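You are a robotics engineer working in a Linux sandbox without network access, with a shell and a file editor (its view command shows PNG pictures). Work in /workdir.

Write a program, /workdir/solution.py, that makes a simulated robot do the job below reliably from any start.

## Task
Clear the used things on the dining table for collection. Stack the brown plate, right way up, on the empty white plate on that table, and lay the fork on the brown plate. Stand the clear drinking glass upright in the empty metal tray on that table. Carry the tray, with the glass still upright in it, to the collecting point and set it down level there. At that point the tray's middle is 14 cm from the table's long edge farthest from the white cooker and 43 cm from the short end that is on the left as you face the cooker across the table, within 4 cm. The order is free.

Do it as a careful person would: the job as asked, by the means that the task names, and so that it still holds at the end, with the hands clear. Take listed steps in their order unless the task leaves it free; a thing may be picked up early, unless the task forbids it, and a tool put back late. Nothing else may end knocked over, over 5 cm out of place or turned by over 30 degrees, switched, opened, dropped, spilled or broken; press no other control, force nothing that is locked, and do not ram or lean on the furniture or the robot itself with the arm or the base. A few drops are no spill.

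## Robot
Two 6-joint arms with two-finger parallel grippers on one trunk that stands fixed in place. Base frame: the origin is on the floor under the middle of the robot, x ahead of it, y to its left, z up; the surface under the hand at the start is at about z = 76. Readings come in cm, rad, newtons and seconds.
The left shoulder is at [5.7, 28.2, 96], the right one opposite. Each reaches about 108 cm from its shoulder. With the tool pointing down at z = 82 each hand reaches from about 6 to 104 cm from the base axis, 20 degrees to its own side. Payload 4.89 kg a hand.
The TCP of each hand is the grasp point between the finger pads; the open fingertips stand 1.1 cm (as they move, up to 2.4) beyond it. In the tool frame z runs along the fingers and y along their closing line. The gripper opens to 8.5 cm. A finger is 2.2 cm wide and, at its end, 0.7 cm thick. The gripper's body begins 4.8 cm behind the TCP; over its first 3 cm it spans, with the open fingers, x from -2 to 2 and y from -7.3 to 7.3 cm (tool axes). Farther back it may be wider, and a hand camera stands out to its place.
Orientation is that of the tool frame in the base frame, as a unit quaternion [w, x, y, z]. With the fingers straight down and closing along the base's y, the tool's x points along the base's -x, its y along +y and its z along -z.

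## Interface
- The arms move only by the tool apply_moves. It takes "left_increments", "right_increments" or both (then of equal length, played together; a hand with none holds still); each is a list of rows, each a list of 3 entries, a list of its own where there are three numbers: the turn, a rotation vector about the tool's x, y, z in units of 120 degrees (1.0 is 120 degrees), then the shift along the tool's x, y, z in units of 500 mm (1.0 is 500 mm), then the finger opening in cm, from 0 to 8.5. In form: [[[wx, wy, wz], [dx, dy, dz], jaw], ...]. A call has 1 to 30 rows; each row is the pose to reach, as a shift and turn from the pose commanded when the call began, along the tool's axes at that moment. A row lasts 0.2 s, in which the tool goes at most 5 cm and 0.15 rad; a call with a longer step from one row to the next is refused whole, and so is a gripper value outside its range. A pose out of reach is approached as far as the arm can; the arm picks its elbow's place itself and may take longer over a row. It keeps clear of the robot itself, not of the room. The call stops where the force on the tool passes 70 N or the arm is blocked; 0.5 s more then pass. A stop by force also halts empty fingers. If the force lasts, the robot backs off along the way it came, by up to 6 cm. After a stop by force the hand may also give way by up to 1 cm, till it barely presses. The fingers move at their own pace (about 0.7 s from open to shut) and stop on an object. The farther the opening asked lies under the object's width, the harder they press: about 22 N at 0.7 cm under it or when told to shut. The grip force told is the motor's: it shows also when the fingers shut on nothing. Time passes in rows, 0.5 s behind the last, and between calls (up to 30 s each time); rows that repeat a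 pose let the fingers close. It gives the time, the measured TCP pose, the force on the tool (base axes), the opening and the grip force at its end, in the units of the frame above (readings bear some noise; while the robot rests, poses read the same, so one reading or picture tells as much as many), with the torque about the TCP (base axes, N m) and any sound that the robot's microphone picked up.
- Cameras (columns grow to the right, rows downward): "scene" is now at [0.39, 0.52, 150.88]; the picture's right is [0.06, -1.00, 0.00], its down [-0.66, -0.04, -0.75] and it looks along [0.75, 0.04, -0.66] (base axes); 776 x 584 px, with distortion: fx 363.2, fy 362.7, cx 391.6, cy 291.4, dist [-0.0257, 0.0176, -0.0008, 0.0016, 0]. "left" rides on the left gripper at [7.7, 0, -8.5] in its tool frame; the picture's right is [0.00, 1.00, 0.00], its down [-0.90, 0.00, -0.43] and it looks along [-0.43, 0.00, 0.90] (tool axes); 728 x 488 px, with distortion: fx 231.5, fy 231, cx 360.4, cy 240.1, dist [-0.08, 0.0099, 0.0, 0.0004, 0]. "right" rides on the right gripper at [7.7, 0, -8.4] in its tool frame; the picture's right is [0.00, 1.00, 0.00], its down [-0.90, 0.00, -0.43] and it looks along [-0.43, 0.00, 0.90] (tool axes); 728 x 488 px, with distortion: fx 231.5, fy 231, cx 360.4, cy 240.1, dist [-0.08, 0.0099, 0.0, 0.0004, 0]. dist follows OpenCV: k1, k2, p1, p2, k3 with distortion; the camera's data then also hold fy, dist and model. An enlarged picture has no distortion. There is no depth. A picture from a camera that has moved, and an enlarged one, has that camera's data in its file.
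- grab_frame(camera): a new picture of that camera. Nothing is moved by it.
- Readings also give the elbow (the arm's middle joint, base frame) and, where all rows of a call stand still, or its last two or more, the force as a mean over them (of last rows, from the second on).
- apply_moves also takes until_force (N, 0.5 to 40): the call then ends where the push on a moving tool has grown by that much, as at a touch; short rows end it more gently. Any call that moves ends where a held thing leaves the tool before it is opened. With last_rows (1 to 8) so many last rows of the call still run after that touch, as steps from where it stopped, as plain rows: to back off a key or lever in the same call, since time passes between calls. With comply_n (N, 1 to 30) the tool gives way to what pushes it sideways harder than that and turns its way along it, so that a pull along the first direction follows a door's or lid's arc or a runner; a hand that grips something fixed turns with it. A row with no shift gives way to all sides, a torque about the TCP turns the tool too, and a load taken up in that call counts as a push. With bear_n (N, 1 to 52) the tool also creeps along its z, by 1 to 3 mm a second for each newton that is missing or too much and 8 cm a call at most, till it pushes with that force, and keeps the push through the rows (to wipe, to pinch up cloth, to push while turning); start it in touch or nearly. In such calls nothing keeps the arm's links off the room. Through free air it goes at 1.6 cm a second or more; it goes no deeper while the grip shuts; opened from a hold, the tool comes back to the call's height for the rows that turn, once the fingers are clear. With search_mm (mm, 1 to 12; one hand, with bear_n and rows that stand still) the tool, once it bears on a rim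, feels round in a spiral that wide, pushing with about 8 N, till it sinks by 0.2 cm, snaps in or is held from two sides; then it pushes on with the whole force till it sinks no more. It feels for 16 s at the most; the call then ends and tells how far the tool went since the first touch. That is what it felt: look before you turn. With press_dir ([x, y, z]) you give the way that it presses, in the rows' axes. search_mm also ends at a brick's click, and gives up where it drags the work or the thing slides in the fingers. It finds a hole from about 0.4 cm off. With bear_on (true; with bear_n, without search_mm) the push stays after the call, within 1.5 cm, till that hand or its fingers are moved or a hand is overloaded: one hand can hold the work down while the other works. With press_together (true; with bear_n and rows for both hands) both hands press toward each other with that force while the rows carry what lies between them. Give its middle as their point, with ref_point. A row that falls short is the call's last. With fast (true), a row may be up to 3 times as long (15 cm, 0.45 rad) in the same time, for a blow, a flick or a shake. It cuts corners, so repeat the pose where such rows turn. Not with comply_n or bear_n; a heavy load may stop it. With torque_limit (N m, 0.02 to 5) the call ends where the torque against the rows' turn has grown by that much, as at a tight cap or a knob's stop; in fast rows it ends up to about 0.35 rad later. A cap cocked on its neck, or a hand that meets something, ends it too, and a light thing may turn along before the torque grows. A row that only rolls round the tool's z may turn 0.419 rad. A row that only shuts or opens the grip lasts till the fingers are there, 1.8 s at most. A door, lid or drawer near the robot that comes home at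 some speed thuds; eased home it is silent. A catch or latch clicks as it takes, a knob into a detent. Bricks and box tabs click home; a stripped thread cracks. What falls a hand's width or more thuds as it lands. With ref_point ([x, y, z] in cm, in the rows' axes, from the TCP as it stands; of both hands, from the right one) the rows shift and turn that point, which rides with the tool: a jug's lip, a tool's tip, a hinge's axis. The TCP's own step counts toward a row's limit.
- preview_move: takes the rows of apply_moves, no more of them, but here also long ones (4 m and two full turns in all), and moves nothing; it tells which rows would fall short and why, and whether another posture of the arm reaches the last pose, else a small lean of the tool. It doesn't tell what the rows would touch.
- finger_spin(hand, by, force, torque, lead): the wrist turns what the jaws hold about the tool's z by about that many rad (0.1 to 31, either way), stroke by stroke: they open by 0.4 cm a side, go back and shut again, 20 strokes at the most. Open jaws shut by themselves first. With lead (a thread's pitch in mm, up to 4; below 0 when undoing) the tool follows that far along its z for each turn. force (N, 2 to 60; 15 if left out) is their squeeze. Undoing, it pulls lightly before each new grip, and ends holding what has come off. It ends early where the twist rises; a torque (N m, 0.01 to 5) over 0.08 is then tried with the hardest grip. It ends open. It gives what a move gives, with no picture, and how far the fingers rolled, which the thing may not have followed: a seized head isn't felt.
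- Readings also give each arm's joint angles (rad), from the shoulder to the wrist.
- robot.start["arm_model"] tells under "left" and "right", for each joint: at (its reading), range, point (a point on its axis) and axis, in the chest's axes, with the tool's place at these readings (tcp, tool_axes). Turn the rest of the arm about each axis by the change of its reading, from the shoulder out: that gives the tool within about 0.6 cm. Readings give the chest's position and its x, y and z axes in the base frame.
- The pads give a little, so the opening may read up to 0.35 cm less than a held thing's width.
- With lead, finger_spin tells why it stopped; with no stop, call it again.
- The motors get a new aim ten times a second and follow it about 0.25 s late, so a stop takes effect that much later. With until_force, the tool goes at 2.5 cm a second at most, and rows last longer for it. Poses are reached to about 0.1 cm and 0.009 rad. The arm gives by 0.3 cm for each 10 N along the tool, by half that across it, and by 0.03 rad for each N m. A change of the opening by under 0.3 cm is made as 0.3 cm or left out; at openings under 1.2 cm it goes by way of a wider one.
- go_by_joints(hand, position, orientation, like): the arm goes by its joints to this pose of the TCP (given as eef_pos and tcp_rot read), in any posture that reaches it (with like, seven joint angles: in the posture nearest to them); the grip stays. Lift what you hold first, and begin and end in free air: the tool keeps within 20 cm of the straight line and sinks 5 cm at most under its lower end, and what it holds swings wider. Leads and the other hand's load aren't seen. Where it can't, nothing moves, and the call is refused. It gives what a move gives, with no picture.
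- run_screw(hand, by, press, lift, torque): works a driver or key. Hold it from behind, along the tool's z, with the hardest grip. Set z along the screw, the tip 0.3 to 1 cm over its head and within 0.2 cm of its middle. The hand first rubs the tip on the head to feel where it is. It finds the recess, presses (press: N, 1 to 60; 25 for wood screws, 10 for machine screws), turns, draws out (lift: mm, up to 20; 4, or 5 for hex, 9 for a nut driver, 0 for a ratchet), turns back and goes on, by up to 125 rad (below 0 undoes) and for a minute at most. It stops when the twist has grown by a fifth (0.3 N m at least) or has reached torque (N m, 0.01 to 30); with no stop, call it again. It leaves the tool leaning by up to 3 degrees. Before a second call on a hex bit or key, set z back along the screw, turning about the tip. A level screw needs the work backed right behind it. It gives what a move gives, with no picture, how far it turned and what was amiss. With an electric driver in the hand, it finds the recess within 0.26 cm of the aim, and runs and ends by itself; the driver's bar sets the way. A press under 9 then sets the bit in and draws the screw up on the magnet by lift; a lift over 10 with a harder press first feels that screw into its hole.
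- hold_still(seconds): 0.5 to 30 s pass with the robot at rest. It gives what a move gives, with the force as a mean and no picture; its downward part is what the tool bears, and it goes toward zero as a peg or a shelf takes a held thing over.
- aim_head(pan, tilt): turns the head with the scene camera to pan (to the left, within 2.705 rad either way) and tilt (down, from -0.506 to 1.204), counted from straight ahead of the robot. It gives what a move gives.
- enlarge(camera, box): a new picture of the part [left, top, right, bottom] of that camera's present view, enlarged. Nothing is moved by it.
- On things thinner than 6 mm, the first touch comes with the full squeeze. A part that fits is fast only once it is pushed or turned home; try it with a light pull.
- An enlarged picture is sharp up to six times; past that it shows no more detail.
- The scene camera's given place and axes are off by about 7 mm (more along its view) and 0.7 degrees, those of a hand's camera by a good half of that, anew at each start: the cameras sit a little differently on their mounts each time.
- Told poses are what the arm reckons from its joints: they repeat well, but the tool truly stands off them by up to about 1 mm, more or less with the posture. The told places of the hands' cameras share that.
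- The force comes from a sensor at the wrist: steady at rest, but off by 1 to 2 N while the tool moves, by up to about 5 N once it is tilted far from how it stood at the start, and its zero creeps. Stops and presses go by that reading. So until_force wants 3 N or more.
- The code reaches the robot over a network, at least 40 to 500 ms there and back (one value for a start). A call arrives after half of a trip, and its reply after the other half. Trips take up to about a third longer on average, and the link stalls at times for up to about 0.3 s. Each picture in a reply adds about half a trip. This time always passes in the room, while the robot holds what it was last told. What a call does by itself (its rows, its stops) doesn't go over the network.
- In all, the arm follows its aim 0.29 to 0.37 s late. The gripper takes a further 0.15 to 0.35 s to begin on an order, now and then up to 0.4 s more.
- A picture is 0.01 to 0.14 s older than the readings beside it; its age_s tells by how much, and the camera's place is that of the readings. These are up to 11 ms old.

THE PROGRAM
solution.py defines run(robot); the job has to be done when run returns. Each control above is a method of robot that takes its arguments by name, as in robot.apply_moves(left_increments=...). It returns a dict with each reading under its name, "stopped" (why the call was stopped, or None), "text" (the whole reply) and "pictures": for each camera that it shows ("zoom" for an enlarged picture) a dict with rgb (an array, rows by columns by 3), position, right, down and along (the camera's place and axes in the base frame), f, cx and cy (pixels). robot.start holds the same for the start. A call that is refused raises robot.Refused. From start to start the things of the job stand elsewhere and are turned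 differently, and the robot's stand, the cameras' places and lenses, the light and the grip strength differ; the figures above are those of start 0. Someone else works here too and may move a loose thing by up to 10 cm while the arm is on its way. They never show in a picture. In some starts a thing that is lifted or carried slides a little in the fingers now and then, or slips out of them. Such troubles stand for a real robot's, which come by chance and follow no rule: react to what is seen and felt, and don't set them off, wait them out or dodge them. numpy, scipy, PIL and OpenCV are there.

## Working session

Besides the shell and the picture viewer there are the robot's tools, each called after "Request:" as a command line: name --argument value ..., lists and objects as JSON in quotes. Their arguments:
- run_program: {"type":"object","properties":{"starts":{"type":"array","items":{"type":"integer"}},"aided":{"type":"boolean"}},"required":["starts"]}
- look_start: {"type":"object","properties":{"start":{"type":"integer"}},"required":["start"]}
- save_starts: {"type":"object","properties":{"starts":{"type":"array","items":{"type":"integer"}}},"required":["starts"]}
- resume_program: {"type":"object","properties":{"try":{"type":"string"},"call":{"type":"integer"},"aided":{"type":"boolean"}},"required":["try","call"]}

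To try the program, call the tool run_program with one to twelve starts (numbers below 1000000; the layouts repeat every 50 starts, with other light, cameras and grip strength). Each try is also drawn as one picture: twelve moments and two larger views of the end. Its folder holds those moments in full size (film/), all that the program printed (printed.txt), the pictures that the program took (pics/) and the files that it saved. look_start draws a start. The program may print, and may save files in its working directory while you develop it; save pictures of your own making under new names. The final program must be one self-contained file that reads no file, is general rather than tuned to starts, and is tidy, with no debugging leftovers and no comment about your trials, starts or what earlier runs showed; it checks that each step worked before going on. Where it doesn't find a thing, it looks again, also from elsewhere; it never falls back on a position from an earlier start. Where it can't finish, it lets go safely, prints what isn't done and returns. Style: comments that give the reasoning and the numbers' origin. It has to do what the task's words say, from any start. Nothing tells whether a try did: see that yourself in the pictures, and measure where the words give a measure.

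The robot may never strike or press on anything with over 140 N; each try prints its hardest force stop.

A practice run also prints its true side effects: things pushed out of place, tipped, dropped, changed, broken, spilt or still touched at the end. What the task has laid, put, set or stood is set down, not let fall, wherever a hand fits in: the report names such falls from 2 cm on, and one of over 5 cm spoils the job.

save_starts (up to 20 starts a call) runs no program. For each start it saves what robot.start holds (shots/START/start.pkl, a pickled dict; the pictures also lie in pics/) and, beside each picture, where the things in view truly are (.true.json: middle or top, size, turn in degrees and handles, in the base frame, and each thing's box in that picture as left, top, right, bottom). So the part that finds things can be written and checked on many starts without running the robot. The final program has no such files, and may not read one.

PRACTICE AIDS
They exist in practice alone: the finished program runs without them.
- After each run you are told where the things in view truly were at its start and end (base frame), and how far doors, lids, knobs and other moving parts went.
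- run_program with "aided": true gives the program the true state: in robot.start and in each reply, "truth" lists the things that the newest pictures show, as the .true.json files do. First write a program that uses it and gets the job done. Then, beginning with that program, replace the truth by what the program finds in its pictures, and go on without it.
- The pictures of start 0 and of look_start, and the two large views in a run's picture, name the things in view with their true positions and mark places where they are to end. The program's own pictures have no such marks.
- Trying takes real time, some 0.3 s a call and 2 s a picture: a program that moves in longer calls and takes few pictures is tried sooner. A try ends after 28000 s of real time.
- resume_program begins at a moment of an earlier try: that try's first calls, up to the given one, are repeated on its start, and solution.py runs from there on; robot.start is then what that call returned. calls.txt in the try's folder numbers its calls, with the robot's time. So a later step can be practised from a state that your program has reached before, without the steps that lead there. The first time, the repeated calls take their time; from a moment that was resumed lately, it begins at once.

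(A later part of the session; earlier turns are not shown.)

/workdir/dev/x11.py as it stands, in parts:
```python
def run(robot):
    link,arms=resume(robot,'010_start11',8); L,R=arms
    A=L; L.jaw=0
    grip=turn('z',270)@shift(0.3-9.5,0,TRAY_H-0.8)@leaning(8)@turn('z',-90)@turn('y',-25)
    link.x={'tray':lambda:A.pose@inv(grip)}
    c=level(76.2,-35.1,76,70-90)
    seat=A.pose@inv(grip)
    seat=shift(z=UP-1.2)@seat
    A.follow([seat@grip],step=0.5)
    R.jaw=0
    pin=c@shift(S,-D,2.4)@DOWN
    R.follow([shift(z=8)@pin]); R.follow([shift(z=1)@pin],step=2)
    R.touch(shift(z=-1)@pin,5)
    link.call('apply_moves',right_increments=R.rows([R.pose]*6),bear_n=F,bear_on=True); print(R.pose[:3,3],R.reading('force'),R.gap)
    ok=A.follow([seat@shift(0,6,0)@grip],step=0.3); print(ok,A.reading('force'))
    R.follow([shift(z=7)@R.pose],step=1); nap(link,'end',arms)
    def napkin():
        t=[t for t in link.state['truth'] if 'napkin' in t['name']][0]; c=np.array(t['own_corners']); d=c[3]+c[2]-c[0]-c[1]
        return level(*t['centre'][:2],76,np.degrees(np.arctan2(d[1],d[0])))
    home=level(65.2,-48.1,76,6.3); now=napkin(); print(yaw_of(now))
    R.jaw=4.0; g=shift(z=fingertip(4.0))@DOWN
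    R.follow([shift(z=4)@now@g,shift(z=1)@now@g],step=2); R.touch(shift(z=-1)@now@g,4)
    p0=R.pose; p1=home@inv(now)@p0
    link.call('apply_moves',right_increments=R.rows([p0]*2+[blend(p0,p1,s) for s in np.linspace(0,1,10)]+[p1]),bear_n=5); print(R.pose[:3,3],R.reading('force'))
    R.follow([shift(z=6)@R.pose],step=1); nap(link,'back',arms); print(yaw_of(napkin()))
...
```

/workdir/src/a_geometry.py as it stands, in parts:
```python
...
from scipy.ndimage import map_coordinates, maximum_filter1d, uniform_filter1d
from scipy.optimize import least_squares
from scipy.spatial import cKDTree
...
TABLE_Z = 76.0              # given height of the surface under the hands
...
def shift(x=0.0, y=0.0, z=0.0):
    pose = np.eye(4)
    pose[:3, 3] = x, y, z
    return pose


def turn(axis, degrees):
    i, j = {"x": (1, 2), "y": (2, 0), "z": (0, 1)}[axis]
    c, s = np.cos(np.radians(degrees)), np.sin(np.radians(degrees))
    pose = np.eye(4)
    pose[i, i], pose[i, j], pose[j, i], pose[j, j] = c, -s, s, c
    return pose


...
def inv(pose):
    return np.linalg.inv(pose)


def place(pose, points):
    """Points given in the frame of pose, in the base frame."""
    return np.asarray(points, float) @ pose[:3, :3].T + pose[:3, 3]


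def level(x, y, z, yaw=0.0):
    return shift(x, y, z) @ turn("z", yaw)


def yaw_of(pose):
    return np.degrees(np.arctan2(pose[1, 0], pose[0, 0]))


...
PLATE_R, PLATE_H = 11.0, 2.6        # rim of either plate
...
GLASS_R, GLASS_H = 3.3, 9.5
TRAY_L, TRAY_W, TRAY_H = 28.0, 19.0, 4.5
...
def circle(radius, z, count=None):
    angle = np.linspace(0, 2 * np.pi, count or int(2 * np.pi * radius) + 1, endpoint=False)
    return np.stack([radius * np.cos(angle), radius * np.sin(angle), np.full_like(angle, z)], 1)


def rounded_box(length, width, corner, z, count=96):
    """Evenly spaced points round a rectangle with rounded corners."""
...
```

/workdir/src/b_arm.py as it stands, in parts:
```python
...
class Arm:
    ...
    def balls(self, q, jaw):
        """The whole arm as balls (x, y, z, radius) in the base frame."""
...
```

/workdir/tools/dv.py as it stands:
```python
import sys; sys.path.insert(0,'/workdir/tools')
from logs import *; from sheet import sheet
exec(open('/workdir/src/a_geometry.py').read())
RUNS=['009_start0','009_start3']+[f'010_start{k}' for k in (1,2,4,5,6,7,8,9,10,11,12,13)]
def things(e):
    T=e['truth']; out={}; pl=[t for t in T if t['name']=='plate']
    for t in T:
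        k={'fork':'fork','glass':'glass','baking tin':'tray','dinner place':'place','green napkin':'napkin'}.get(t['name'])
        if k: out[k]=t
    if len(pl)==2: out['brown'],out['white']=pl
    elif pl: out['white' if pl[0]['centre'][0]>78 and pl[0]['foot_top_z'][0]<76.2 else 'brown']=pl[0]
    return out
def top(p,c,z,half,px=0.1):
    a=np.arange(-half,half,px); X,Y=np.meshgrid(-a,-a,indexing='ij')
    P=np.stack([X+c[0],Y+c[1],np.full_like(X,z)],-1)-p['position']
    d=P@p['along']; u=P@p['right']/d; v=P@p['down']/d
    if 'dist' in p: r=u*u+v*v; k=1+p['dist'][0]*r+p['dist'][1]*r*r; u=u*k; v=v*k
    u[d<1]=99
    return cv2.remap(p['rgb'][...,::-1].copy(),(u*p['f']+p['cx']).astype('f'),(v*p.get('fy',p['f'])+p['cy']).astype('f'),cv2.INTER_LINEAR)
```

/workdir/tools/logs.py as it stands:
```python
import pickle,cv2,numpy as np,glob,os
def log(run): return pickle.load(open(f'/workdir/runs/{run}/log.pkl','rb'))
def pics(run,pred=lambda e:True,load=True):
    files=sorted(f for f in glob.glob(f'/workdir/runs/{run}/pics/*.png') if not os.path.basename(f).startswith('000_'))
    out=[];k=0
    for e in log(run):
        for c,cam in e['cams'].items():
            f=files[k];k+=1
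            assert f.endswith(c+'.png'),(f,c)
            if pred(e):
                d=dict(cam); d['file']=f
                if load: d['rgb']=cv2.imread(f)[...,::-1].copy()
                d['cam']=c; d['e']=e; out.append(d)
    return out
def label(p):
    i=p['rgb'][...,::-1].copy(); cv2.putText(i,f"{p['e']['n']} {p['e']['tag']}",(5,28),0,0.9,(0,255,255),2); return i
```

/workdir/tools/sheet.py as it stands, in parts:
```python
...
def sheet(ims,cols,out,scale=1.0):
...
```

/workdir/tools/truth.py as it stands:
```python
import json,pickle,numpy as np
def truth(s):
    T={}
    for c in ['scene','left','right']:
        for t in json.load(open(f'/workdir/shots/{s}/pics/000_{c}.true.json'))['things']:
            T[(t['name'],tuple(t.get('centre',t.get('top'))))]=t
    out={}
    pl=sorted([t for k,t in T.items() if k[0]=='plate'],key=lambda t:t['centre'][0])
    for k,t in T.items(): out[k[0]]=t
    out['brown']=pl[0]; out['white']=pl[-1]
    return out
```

View /workdir/view/a.png

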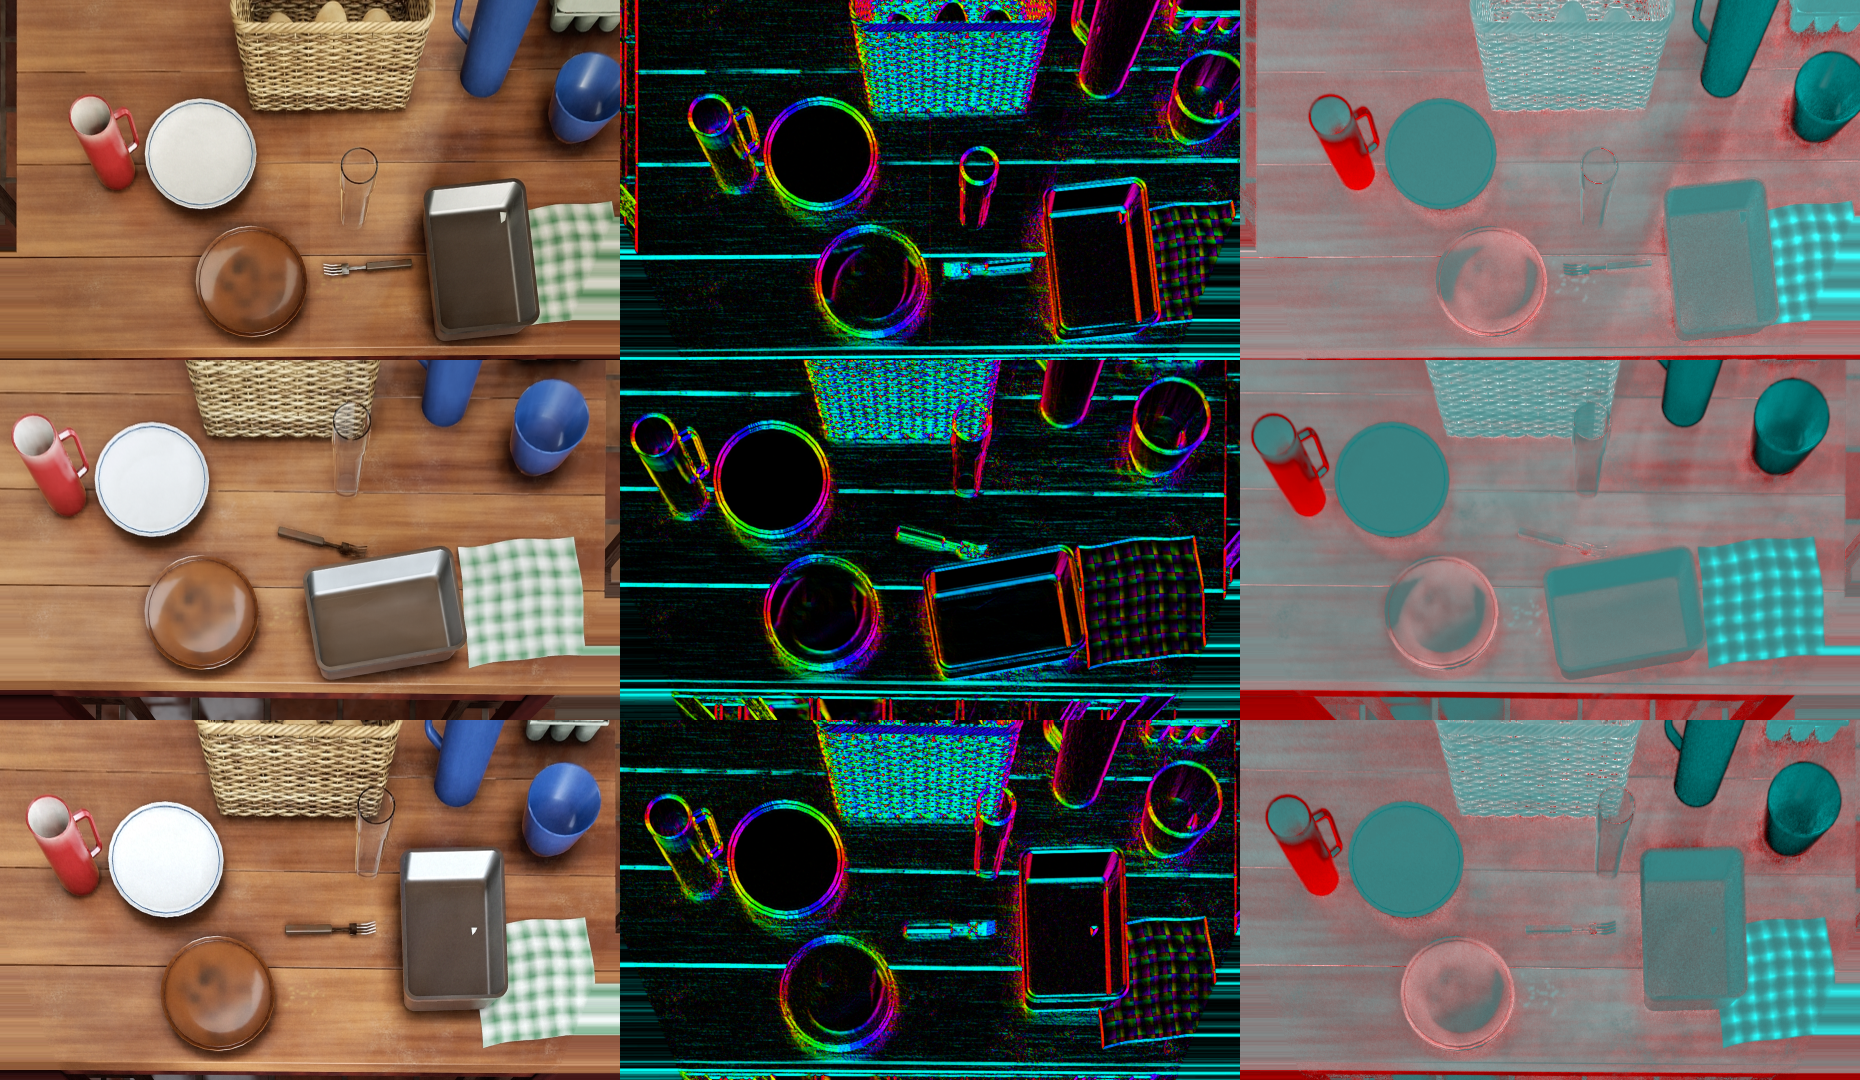

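```bash
cd /workdir && cat > src/c1_match.py <<'E'


# ---------------------------------------------------------------------------- finding things
# A picture is redrawn as seen from straight above at the height of a thing's rim. There the
# rim has its true size and shape whichever camera took it, so one pattern finds it.

CELL = 0.1                  # cm to a pixel of these top views
COARSE = 3                  # the search goes over every third pixel


def camera_pose(picture):
    pose = shift(*picture["position"])
    pose[:3, :3] = np.c_[picture["right"], picture["down"], picture["along"]]
    return pose


def pixels(picture, pose, points):
    ray = place(inv(pose), points)
    flat = np.clip(ray[..., :2] / np.maximum(ray[..., 2:], 0.01), -3, 3)
    k1, k2 = picture.get("dist", (0, 0))[:2]
    square = (flat ** 2).sum(-1, keepdims=True)
    return flat * (1 + k1 * square + k2 * square ** 2) * picture["f"] + [picture["cx"], picture["cy"]]


def plane(centre, half, z, cell=CELL):
    xs, ys = (c + cell * np.arange(-round(h / cell), round(h / cell) + 1) for c, h in zip(centre, half))
    return np.stack(np.broadcast_arrays(xs[:, None], ys[None, :], z), -1)


class View:
    """Pictures taken from one pose. The balls (x, y, z, radius) hide what lies behind them."""

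    def __init__(self, pictures, pose, balls=()):
        self.pictures, self.pose, self.balls = pictures, pose, np.reshape(balls, (-1, 4))

    def top(self, points):
        """Colours at a grid of points, and which of them are in free view. Where pictures
        overlap they fade into each other, for each has its own exposure."""
        colour, weight, free = 0, 0, False
        for picture in self.pictures:
            rows, columns = picture["rgb"].shape[:2]
            mask = np.ones((rows, columns), np.uint8)
            for ball, depth in zip(self.balls, place(inv(self.pose), self.balls[:, :3])[:, 2]):
                if depth > ball[3] + 1:
                    u, v = pixels(picture, self.pose, ball[:3])
                    cv2.circle(mask, (int(u), int(v)), int((ball[3] + 0.3) * picture["f"] / depth), 0, -1)
            at = pixels(picture, self.pose, points).astype(np.float32)
            inside = np.minimum(at, np.float32([columns, rows]) - at).min(-1).clip(1e-3)[..., None]
            colour += inside * cv2.remap(picture["rgb"], at, None, cv2.INTER_LINEAR,
                                         borderMode=cv2.BORDER_REPLICATE)
            weight += inside
            free |= cv2.remap(mask, at, None, cv2.INTER_NEAREST) > 0
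        return np.log(colour / weight + 12), free       # 12 grey levels drown the grain in the dark


def blur(image, cm):
    return cv2.GaussianBlur(image, (0, 0), cm / CELL)


def ramp(value, low, high):
    return np.clip((value - low) / (high - low), 0, 1)


def edges(light):
    """Cosine and sine of twice the direction across an edge, fading out for faint ones. Wood
    grain and wicker then cancel round a closed outline, and a faint rim counts like a bold one."""
    dx, dy = np.gradient(blur(light, 0.06), CELL, axis=(0, 1))
    xx, yy, xy = (blur((a * b).mean(-1), 0.08) for a, b in ((dx, dx), (dy, dy), (dx, dy)))
    return np.dstack([xx - yy, 2 * xy]) / (xx + yy + 0.5 ** 2)[..., None]


def dent(image, width):
    """How far streaks up to that wide lie under their surroundings."""
    size = int(width / CELL) | 1
    disc = cv2.getStructuringElement(cv2.MORPH_ELLIPSE, (size, size))
    return cv2.morphologyEx(blur(image, 0.05), cv2.MORPH_BLACKHAT, disc)


def warmth(light):
    """Red over blue: about 1 for the wood, 0 for white and steel."""
    return light[..., 0] - light[..., 2]


def greenness(light):
    return light[..., 1] - (light[..., 0] + light[..., 2]) / 2


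def pale(light):
    return ramp(warmth(light), 0.6, 0.3)


def white(light):
    return pale(light) * ramp(light[..., 1], 4.6, 5.0) * ramp(greenness(light), 0.1, 0.04)


def stroke(points, edge=0.0, tone=0.0):
    """A line of a pattern as rows (x, y, direction across it, weight of an edge along it,
    weight of the thing's tone on it)."""
    dx, dy = np.gradient(points[:, :2], axis=0).T
    return np.c_[points[:, :2], np.arctan2(dx, -dy), np.tile([edge, tone], (len(points), 1)) / len(points)]


def ring(radius, **weights):
    return stroke(circle(radius, 0, 120), **weights)


def box(length, width, corner, grown, **weights):
    return stroke(rounded_box(length + 2 * grown, width + 2 * grown, max(corner + grown, 0.1), 0, 200), **weights)


def bar(start, end, **weights):
    return stroke(np.linspace(start, end, 40), **weights)
E
cat > tools/ev0.py <<'E'
exec(open('/workdir/tools/dv.py').read()); exec(open('/workdir/src/c1_match.py').read())
# mean aligned feature images, after aligning by an edge ring
def view_of(ps): return View(ps,camera_pose(ps[0]))
out=[]
for name,zoff,half in (('fork',-0.2,11),('tray',-0.1,17),('brown',-0.1,14),('white',-0.1,14),('glass',0,6)):
    stack=[]
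    for r in RUNS:
        Z=[p for p in pics(r,lambda e:e['tag']=='survey') if p['cam']=='zoom'][:2]
        t={**things(Z[0]['e']),**things(Z[1]['e'])}[name]
        G=place(level(*t['centre'][:2],t['foot_top_z'][1]+zoff,t['yaw'] if name in('fork','tray') else 0),plane((0,0),(half+4,half+4),0))
        L,free=view_of(Z).top(G); L=L.astype('f')
        tone={'fork':lambda l:ramp(dent(l[...,0],2.8),0.1,0.5),'glass':lambda l:ramp(dent(l[...,1],.7),0.05,0.5),'tray':pale}.get(name,white)(L)
        stack.append(np.dstack([edges(L),tone]).astype('f'))
    ref=stack[1][40:-40,40:-40]
    for it in range(3):
        al=[]
        for F in stack:
            s=cv2.matchTemplate(F,ref-ref.mean((0,1)),cv2.TM_CCORR); i,j=np.unravel_index(s.argmax(),s.shape); al.append(F[i:i+ref.shape[0],j:j+ref.shape[1]])
        ref=np.mean(al,0)
    m=np.hypot(ref[...,0],ref[...,1]); a=np.arctan2(ref[...,1],ref[...,0])
    hsv=np.dstack([(a+np.pi)/2/np.pi*179,np.full_like(a,255),m*255]).astype('u1')
    for im in (cv2.cvtColor(hsv,cv2.COLOR_HSV2BGR),np.dstack([ref[...,2]*255]*3).astype('u1')):
        im=cv2.resize(im,(360,360),interpolation=cv2.INTER_CUBIC); out.append(im[::-1,::-1])
sheet(out,4,'view/a.png')
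E
python3 tools/ev0.py
```

```text
(no output)
```

View /workdir/view/a.png

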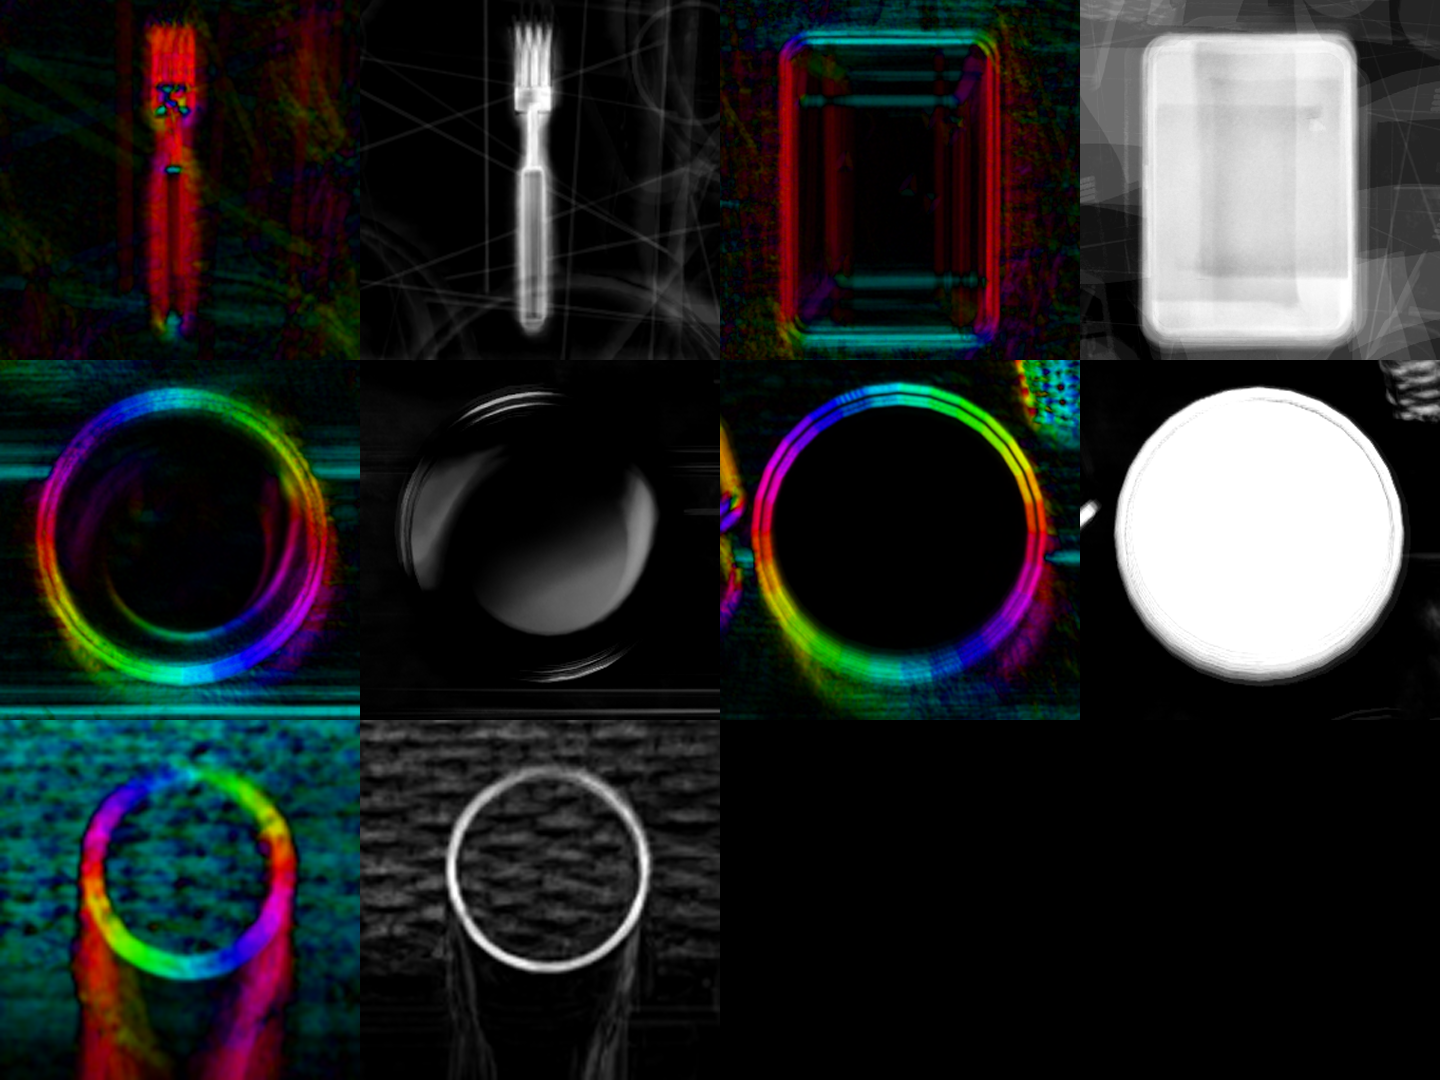

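```bash
cd /workdir && cat >> src/c1_match.py <<'E'


@dataclass(frozen=True)
class Pattern:
    height: float           # of the outline over the thing's foot
    tone: callable          # what sets the thing off from its surroundings, from 0 to 1
    turns: tuple            # the yaws to try
    least: float            # a lower score is not taken for the thing
    strokes: list


RIM = [ring(10.3, edge=0.5), ring(11.0, edge=0.5), ring(9.4, edge=-0.3), ring(11.9, edge=-0.3)]
PATTERNS = {
    "white": Pattern(PLATE_H, white, (0,), 0.6,
                     RIM + [ring(5, tone=0.2), ring(10.7, tone=0.4), ring(11.6, tone=-0.4)]),
    "brown": Pattern(PLATE_H, white, (0,), 0.3,
                     RIM + [ring(9.6, tone=-0.3), ring(10.7, tone=-0.3)]),
    "tray": Pattern(TRAY_H, pale, range(0, 180, 4), 0.5,
                    [box(TRAY_L, TRAY_W, 2.2, grown, edge=edge, tone=tone) for grown, edge, tone in
                     ((-1.8, 0, 0.2), (-0.9, 0.3, 0), (-0.45, 0, 0.3), (0, 0.5, 0), (0.7, -0.3, -0.4))]),
    "fork": Pattern(0.6, lambda light: ramp(dent(light[..., 0], 2.8), 0.1, 0.45), range(0, 360, 6), 0.4,
                    [bar((x0, side * y), (x1, side * y), edge=edge / 2, tone=tone / 2)
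                     for side in (-1, 1) for x0, x1, y, edge, tone in
                     ((-8.8, 0.3, 0.3, 0, 0.2), (-8.8, 0.3, 0.7, 0.25, 0.2), (-8.8, 0.3, 1.5, -0.2, -0.4),
                      (1.0, 3.6, 0.15, 0.1, 0.15), (1.0, 3.6, 0.9, -0.05, -0.15),
                      (4.2, 8.8, 0.3, 0.15, 0.1), (4.2, 8.8, 0.9, 0.15, 0.1), (4.2, 8.8, 1.9, -0.2, -0.2))]
                    + [bar((x, -0.5), (x, 0.5), edge=0.05) for x in (-9.1, 0.5)]
                    + [bar((x, 0), (x * 1.15, 0), edge=-0.08, tone=-0.08) for x in (-9.8, 9.8)]),
    "glass": Pattern(GLASS_H, lambda light: ramp(dent(light[..., 1], 0.7), 0.05, 0.45), (0,), 0.3,
                     [ring(3.2, edge=0.6, tone=0.6), ring(2.6, edge=-0.15, tone=-0.3), ring(3.8, edge=-0.15, tone=-0.3)]),
}


def glass_sides(camera, rim):
    """The glass's sides as that camera sees them, and the yaws that point them at it. They tell
    the glass from the wicker behind its rim."""
    x, y, height = rim - camera
    foot = height / (height - GLASS_H + 2)
    end = np.hypot(x, y) * (foot - 1)
    if end > -4:
        return [], (0,)
    sides = [bar((-2.5, side * 3.1), (end, side * 2.4 * foot), edge=0.2) for side in (-1, 1)]
    return sides, np.degrees(np.arctan2(y, x)) + np.arange(-24, 25, 8)


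def find(name, view, centre, half, foot=TABLE_Z, turns=None, wanted=None):
    """Search for a thing whose middle lies within half of centre. Gives (score, pose)."""
    pattern = PATTERNS[name]
    strokes, yaws = pattern.strokes, pattern.turns if turns is None else turns
    if name == "glass":
        sides, yaws = glass_sides(view.pose[:3, 3], np.r_[centre[:2], foot + pattern.height])
        strokes = strokes + sides
    strokes = np.vstack(strokes)
    reach = np.linalg.norm(strokes[:, :2], axis=1).max()
    points = plane(centre, np.add(half, reach), foot + pattern.height)
    light, free = view.top(points)
    fields = np.dstack([edges(light), pattern.tone(light), np.ones_like(light[..., 0])]) * free[..., None]
    fields, origin = fields.astype(np.float32), points[0, 0, :2]

    def laid(yaw):
        """The pattern's points when turned, and their weights on the four fields."""
        across = 2 * (strokes[:, 2] + np.radians(yaw))
        size = np.abs(strokes[:, 3:]).sum(1)
        return (strokes[:, :2] @ turn("z", yaw)[:2, :2].T,
                np.c_[strokes[:, 3] * np.cos(across), strokes[:, 3] * np.sin(across), strokes[:, 4], size / size.sum()])

    def score(sums):
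        """A partly hidden thing is judged by what shows of it, down to two thirds."""
        return sum(sums[:3]) / np.maximum(sums[3], 0.67)

    def misfit(guess):
        offsets, weights = laid(guess[2] * 8)
        at = ((guess[:2] + offsets - origin) / CELL).T
        return -score([map_coordinates(fields[..., k], at, order=1) @ weights[:, k] for k in range(4)])

    coarse = [cv2.blur(fields[..., k], (COARSE, COARSE))[::COARSE, ::COARSE] for k in range(4)]
    middles = points[::COARSE, ::COARSE]
    bins = (np.arange(-round(reach / CELL / COARSE) - 1, round(reach / CELL / COARSE) + 1) + 0.5) * CELL * COARSE
    scores = []
    for yaw in yaws:
        offsets, weights = laid(yaw)
        kernels = [np.histogram2d(*offsets.T, bins, weights=w)[0] for w in weights.T]
        scores.append(score([cv2.filter2D(field, -1, kernel, borderType=cv2.BORDER_CONSTANT)
                             for field, kernel in zip(coarse, kernels)]))
    allowed = (np.abs(middles[..., :2] - centre[:2]) <= half).all(-1)
    if wanted:
        allowed &= wanted(middles)
    scores = np.where(allowed, scores, -9)
    peaks = np.argwhere(scores == maximum_filter(scores, 7, mode="wrap"))
    fits = []
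    for k, i, j in peaks[np.argsort(-scores[tuple(peaks.T)])[:6]]:
        guess = np.r_[middles[i, j, :2], yaws[k] / 8]
        fits.append(minimize(misfit, guess, method="Nelder-Mead", options=dict(
            initial_simplex=guess + np.r_[np.zeros((1, 3)), 0.2 * np.eye(3)], xatol=0.01, fatol=1e-3)))
    DEBUG[:] = sorted([(-f.fun, *f.x[:2], f.x[2] * 8) for f in fits], reverse=True)
    best = min(fits, key=lambda fit: fit.fun)
    return -best.fun, level(*best.x[:2], foot, best.x[2] * 8 if name in ("tray", "fork") else 0)
DEBUG=[]
E
sed -i 's/from scipy.ndimage import .*/from scipy.ndimage import map_coordinates, maximum_filter, maximum_filter1d, uniform_filter1d/; s/from scipy.optimize import least_squares/from scipy.optimize import least_squares, minimize/' src/a_geometry.py
cat > tools/ev1.py <<'E'
import time
exec(open('/workdir/tools/dv.py').read()); exec(open('/workdir/src/c1_match.py').read())
names=sys.argv[1].split(',')
for r in RUNS:
    Z=[p for p in pics(r,lambda e:e['tag']=='survey') if p['cam']=='zoom']
    out=r[4:]+' '; t0=time.time()
    for k in (0,len(Z)-2):
        T={**things(Z[k]['e']),**things(Z[k+1]['e'])}; V=View(Z[k:k+2],camera_pose(Z[k]))
        for name in names:
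            if name not in T or (k and name=='white'): continue
            t=T[name]; foot=t['foot_top_z'][0]+(0.2 if name=='fork' and k else 0)
            s,p=find(name,V,np.array([75,0.]),(27,45),foot)
            d=p[:2,3]-t['centre'][:2]; dy=(yaw_of(p)-t['yaw']+180)%360-180
            if name=='tray': dy=(dy+90)%180-90
            rival=max([f[0] for f in DEBUG if np.hypot(f[1]-t['centre'][0],f[2]-t['centre'][1])>4]+[0])
            flip=max([f[0] for f in DEBUG if np.hypot(f[1]-t['centre'][0],f[2]-t['centre'][1])<4 and abs((f[3]-t['yaw']+180)%360-180)>90]+[0])
            out+=f"| {name[0]} {s:.2f}/{rival:.2f}"+(f"/{flip:.2f}" if name=='fork' else '')+f" {d[0]:+.1f} {d[1]:+.1f}"+(f" {dy:+.0f}" if name in('tray','fork') else '')+' '
        out+='|'
    print(out,f'{time.time()-t0:.0f}s',flush=True)
E
python3 tools/ev1.py white,brown,tray,fork,glass
```

```text
start0 | w 1.47/0.70 -0.6 -0.9 | b 0.66/0.27 -0.4 -0.6 | t 0.71/0.47 -1.0 +0.1 -0 | f 1.02/0.64/0.72 -0.4 -0.5 +0 | g 1.25/0.47 -0.7 -0.6 || b 0.45/0.15 -1.1 -1.2 | t 0.67/0.53 -0.2 -0.5 +3 | f 0.80/0.71/0.74 -0.5 -1.5 +6 | g 1.41/0.47 -0.3 -0.7 | 11s
start3 | w 1.15/0.65 +0.4 +0.1 | b 0.65/0.19 +0.2 -0.1 | t 0.48/0.47 +1.9 -0.4 -1 | f 0.61/0.60/0.60 +0.6 -1.3 +2 | g 1.26/0.39 +1.0 -0.3 || b 0.37/0.16 +0.2 +0.1 | t 0.58/0.55 +1.0 +0.6 +1 | f 0.68/0.68/0.00 -21.8 -17.4 -120 | g 1.34/0.41 +0.4 +0.0 | 11s
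start1 | w 1.01/0.52 +1.3 +1.4 | b 0.51/0.16 +1.0 +0.7 | t 0.52/0.52 +4.5 -1.0 +1 | f 1.05/0.69/0.59 +2.1 +0.6 +0 | g 1.07/0.41 +2.6 +0.6 || b 0.33/0.14 +1.3 +1.3 | t 0.59/0.46 +2.4 +1.5 +2 | f 0.69/0.69/0.00 -18.6 -16.2 -160 | g 1.21/0.44 +1.4 +1.1 | 10s
start2 | w 1.21/0.66 +1.5 +0.5 | b 0.59/0.20 +1.3 +0.5 | t 0.46/0.44 +2.1 +0.9 -3 | f 0.98/0.65/0.66 +1.8 +0.2 +0 | g 1.27/0.45 +1.9 +0.1 || b 0.39/0.13 +1.4 +0.4 | t 0.56/0.52 +2.3 +1.2 -0 | f 0.73/0.63/0.73 +0.5 -0.5 +176 | g 1.36/0.46 +1.7 +0.6 | 10s
start4 | w 0.90/0.54 +1.5 +0.6 | b 0.39/0.16 +0.5 +0.5 | t 0.59/0.48 +2.3 -0.1 -1 | f 0.95/0.65/0.66 +1.2 -0.0 -0 | g 0.74/0.46 +2.4 +0.1 || b 0.25/0.12 +0.6 +0.1 | t 0.57/0.47 +2.5 -0.1 -0 | f 0.69/0.66/0.00 +2.7 +0.6 +1 | g 1.13/0.39 +1.5 +0.9 | 10s
start5 | w 1.35/0.68 -2.6 +0.5 | b 0.51/0.20 -1.7 +0.6 | t 0.68/0.39 -1.1 +1.1 +2 | f 0.80/0.63/0.58 -1.7 +0.9 +1 | g 1.31/0.48 -1.8 +1.1 || b 0.47/0.14 -2.8 +0.3 | t 0.77/0.50 -1.0 +0.8 +1 | f 0.80/0.80/0.00 -23.3 -16.8 +76 | g 1.42/0.52 -1.6 +0.4 | 10s
start6 | w 1.47/0.68 -1.4 +1.2 | b 0.66/0.27 -1.0 +1.1 | t 0.60/0.44 -1.3 +1.7 -0 | f 0.79/0.64/0.63 -1.3 +1.4 +0 | g 1.27/0.38 -1.1 +1.3 || b 0.51/0.14 -1.4 +1.2 | t 0.71/0.49 -0.5 +1.7 +0 | f 0.66/0.66/0.00 -23.1 -17.3 +66 | g 1.42/0.36 -0.9 +1.1 | 10s
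start7 | w 1.17/0.67 +0.8 +0.1 | b 0.67/0.19 +0.4 -0.1 | t 0.43/0.36 +1.2 +0.1 -0 | f 1.02/0.64/0.64 +0.8 -0.2 +0 | g 1.01/0.43 +1.3 -0.1 || b 0.51/0.17 +0.8 +0.1 | t 0.58/0.50 +1.5 +0.8 +0 | f 0.70/0.70/0.00 -20.9 -17.6 +166 | g 1.39/0.37 +0.7 +0.0 | 9s
start8 | w 1.30/0.69 +0.2 +2.2 | b 0.64/0.17 -0.0 +2.1 | t 0.66/0.42 +0.1 +2.7 -1 | f 0.78/0.60/0.69 -0.4 +2.3 +3 | g 1.25/0.35 -0.2 +2.1 || b 0.42/0.16 +0.1 +2.1 | t 0.53/0.44 +0.3 +2.8 +2 | f 0.68/0.65/0.00 -0.3 +2.2 +5 | g 1.43/0.37 +0.1 +2.1 | 9s
start9 | w 1.40/0.72 -0.5 -0.0 | b 0.70/0.18 -0.4 +0.1 | t 0.71/0.47 -0.8 +0.8 -0 | f 0.85/0.75/0.65 -0.6 +0.3 -1 | g 1.37/0.43 -0.6 +0.1 || b 0.59/0.16 -0.5 -0.1 | t 0.65/0.53 +0.3 +0.6 -0 | f 0.79/0.68/0.72 -0.5 -0.8 +5 | g 1.43/0.37 -0.2 +0.1 | 10s
start10 | w 1.37/0.69 -0.9 +0.2 | b 0.68/0.20 -0.9 +0.2 | t 0.59/0.47 -0.6 +0.6 -1 | f 1.07/0.57/0.74 -1.1 +0.4 -0 | g 1.41/0.43 -1.1 +0.2 || b 0.56/0.19 -1.1 +0.1 | t 0.59/0.59 -4.8 -4.7 -90 | f 0.71/0.71/0.00 -24.0 -17.0 +17 | g 1.39/0.48 -0.7 +0.3 | 9s
start11 | w 1.26/0.69 +0.9 -0.3 | b 0.66/0.18 +0.7 -0.4 | t 0.53/0.44 +2.3 -1.7 -0 | f 0.98/0.57/0.67 +1.3 -0.3 -0 | g 1.04/0.51 +1.4 -0.3 || b 0.49/0.19 +1.0 -0.2 | t 0.59/0.50 +1.6 +0.2 +1 | f 0.72/0.72/0.00 -22.5 -18.0 +170 | g 1.40/0.47 +0.8 -0.2 | 10s
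start12 | w 1.42/0.79 -0.8 -0.0 | b 0.60/0.22 -0.9 +0.3 | t 0.55/0.47 -0.7 +0.8 -0 | f 0.65/0.65/0.65 -32.9 +39.4 +15 | g 1.02/0.34 -1.0 +0.0 || b 0.44/0.16 -0.8 +0.1 | t 0.62/0.53 -0.3 +0.9 -0 | f 0.61/0.61/0.00 -23.3 -17.5 +67 | g 1.41/0.37 -0.6 +0.4 | 9s
start13 | w 1.46/0.61 -2.4 +1.9 | b 0.57/0.26 -1.6 +1.9 | t 0.73/0.44 -2.1 +2.9 +1 | f 0.92/0.79/0.00 -1.9 +2.4 -0 | g 0.86/0.56 -2.2 +2.2 || b 0.47/0.15 -2.9 +1.7 | t 0.72/0.50 -1.2 +2.1 +0 | f 0.74/0.74/0.69 -25.4 -15.8 +3 | g 1.42/0.40 -1.7 +1.8 | 9s
```

```bash
cd /workdir && cat > tools/ev2.py <<'E'
exec(open('/workdir/tools/dv.py').read()); exec(open('/workdir/src/c1_match.py').read())
out=[]
for r,k in (('009_start3',0),('010_start1',0),('010_start2',0),('010_start7',0),('010_start11',0),('010_start10',-2),('010_start4',-2),('010_start8',-2)):
    Z=[p for p in pics(r,lambda e:e['tag']=='survey') if p['cam']=='zoom']; Z=[Z[k],Z[k+1]]
    t={**things(Z[0]['e']),**things(Z[1]['e'])}['tray']
    L,free=View(Z,camera_pose(Z[0])).top(plane(t['centre'],(20,20),80.5)); L=L.astype('f')
    E=edges(L); m=np.hypot(E[...,0],E[...,1]); a=np.arctan2(E[...,1],E[...,0])
    hsv=np.dstack([(a+np.pi)/2/np.pi*179,np.full_like(a,255),m*255]).astype('u1')
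    for im in ((np.exp(L)-12)[...,::-1].clip(0,255).astype('u1'),cv2.cvtColor(hsv,cv2.COLOR_HSV2BGR),np.dstack([ramp(warmth(L),1.2,0)*255]*3).astype('u1')):
        out.append(im[::-1,::-1])
sheet(out,6,'view/a.png',0.75)
E
python3 tools/ev2.py
```

```text
(no output)
```

View /workdir/view/a.png

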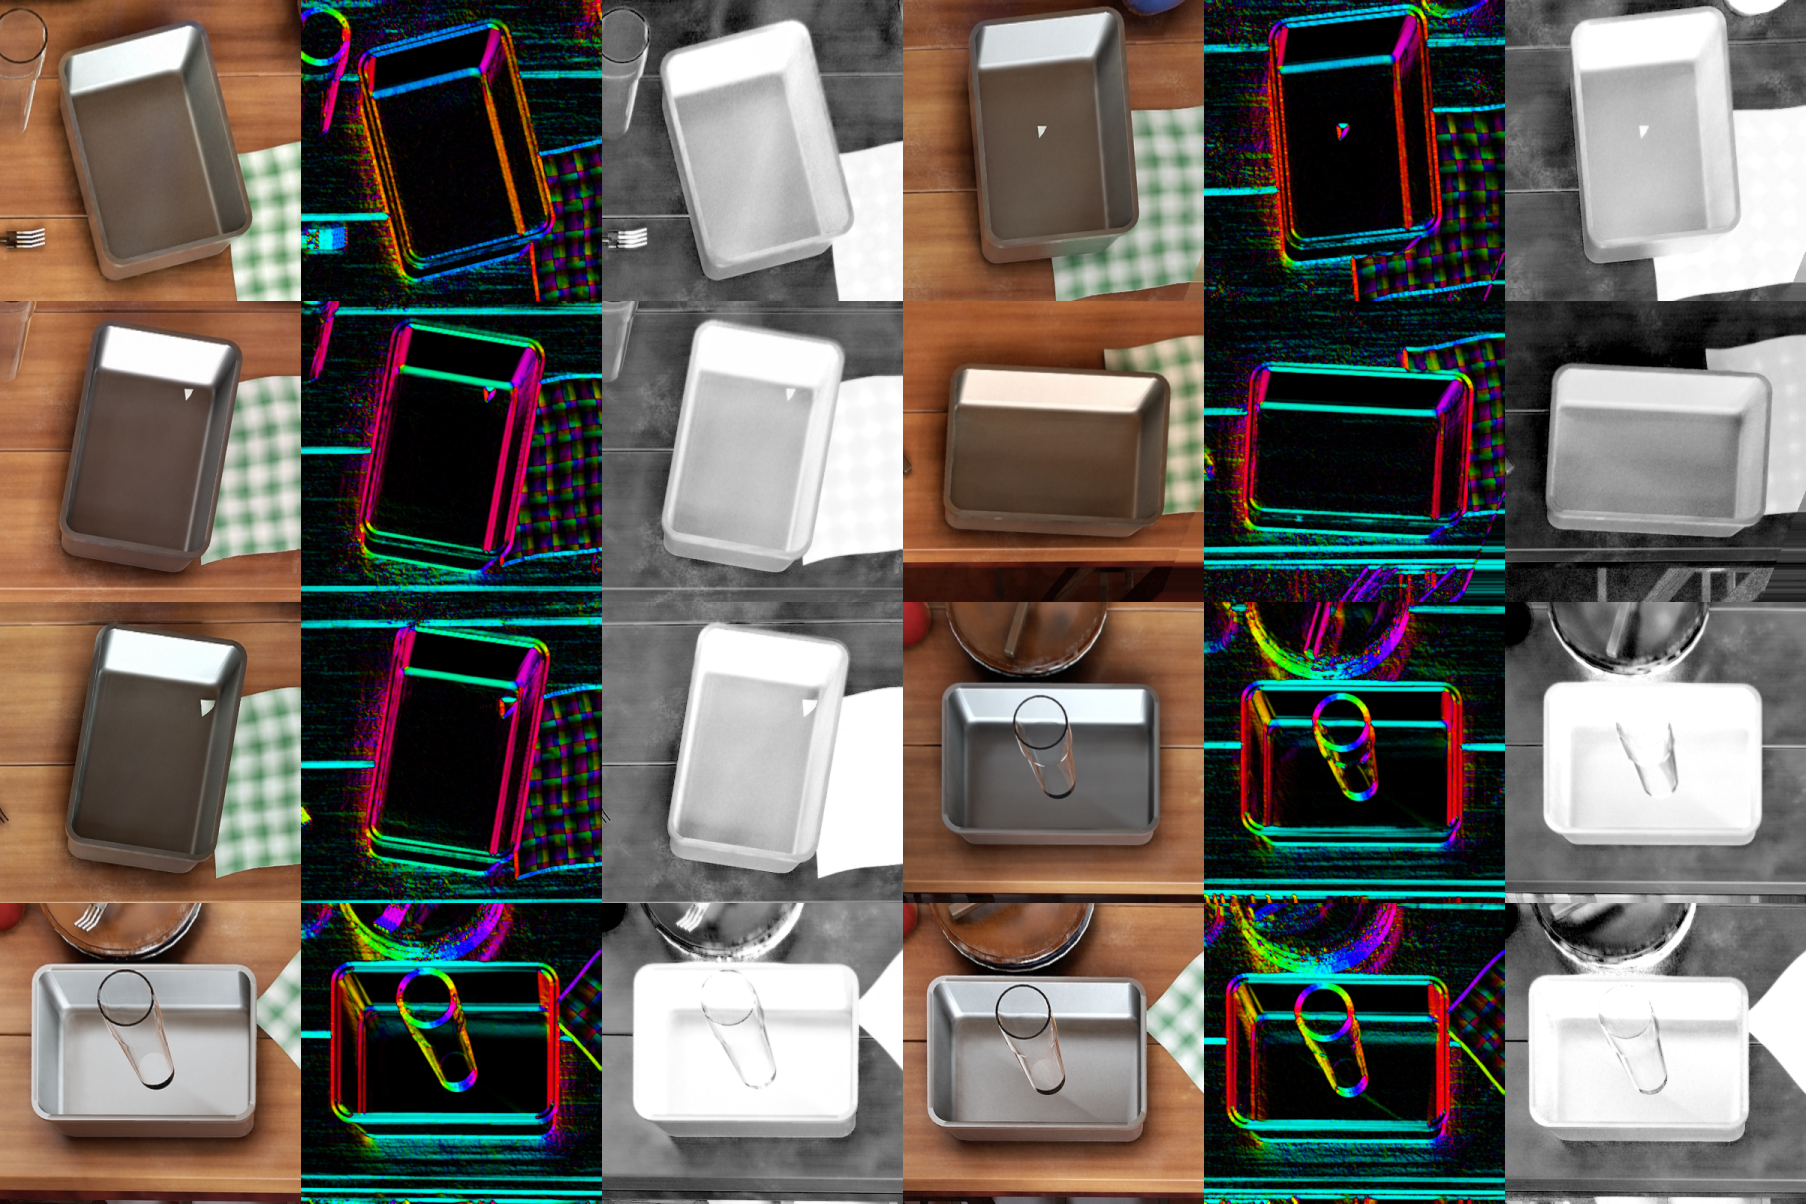

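```bash
cd /workdir && cat > tools/ev3.py <<'E'
exec(open('/workdir/tools/dv.py').read()); exec(open('/workdir/src/c1_match.py').read())
from truth import truth
import matplotlib
E
python3 -c "import matplotlib; print(matplotlib.__version__)"; cat > tools/ev3.py <<'E'
exec(open('/workdir/tools/dv.py').read()); exec(open('/workdir/src/c1_match.py').read())
from truth import truth
S={}
for s in range(50):
    p=pickle.load(open(f'shots/{s}/start.pkl','rb'))['pictures']['scene']; T=truth(s); o=np.array(T['dinner place']['top'][:2])-[65,30]
    V=View([p],camera_pose(p))
    def col(c,h,z):
        L,_=V.top(plane(c,h,z,0.3)); return np.median(np.stack([warmth(L),greenness(L),L[...,1]],-1).reshape(-1,3),0)
    w=col((72,0),(22,45),76)
    for k,a in dict(wood=((72,0),(22,45),76),white=(T['white']['centre'],(5,5),77),tray=(T['baking tin']['centre'],(5,5),77),basket=(o+(99,0),(1,10),82),napkin=(o+(62,-52),(5,5),76),floor=(o+(40,0),(2,40),76),bowl=(o+(94,-50),(2,2),79),brown=(T['brown']['centre'],(5,5),77),woodL=(o+(65,58),(12,3),76)).items():
        c=col(*a); S.setdefault(k,[]).append(np.r_[c,c-w])
for k,v in S.items():
    q=np.percentile(v,[4,50,96],axis=0); print(f'{k:7}',' | '.join(' '.join(f'{x:5.2f}' for x in q[:,i]) for i in range(6)))
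E
python3 tools/ev3.py
```

```text
wood     0.56  0.71  0.85 | -0.03 -0.02  0.01 |  4.33  4.69  4.94 |  0.00  0.00  0.00 |  0.00  0.00  0.00 |  0.00  0.00  0.00
white   -0.05  0.00  0.06 | -0.01  0.00  0.02 |  5.30  5.51  5.59 | -0.82 -0.71 -0.58 |  0.00  0.02  0.03 |  0.63  0.83  1.06
tray     0.10  0.29  0.44 | -0.04 -0.02  0.01 |  4.00  4.42  4.68 | -0.54 -0.44 -0.26 | -0.02  0.00  0.02 | -0.60 -0.27  0.07
basket   0.34  0.44  0.55 |  0.05  0.08  0.09 |  4.92  5.11  5.32 | -0.40 -0.27 -0.15 |  0.07  0.09  0.10 |  0.21  0.45  0.70
napkin  -0.07  0.01  0.10 |  0.07  0.10  0.13 |  4.93  5.30  5.49 | -0.77 -0.71 -0.59 |  0.07  0.12  0.15 |  0.40  0.62  0.71
floor    0.44  0.61  0.83 | -0.15 -0.11 -0.08 |  3.04  3.56  3.85 | -0.27 -0.11  0.13 | -0.13 -0.10 -0.08 | -1.47 -1.14 -0.98
bowl    -1.18 -0.81 -0.04 | -0.17 -0.11 -0.01 |  3.68  4.17  4.53 | -1.87 -1.53 -0.74 | -0.15 -0.09  0.01 | -0.88 -0.56 -0.14
brown    0.39  0.72  0.95 | -0.06 -0.04  0.00 |  4.25  4.56  4.91 | -0.30  0.03  0.16 | -0.04 -0.02  0.01 | -0.23 -0.12  0.14
woodL    0.54  0.71  0.85 | -0.03  0.00  0.03 |  4.44  4.87  5.14 | -0.08 -0.01  0.04 |  0.00  0.02  0.03 |  0.05  0.16  0.27Traceback (most recent call last):
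  File "<string>", line 1, in <module>
    import matplotlib; print(matplotlib.__version__)
    ^^^^^^^^^^^^^^^^^
ModuleNotFoundError: No module named 'matplotlib'
```

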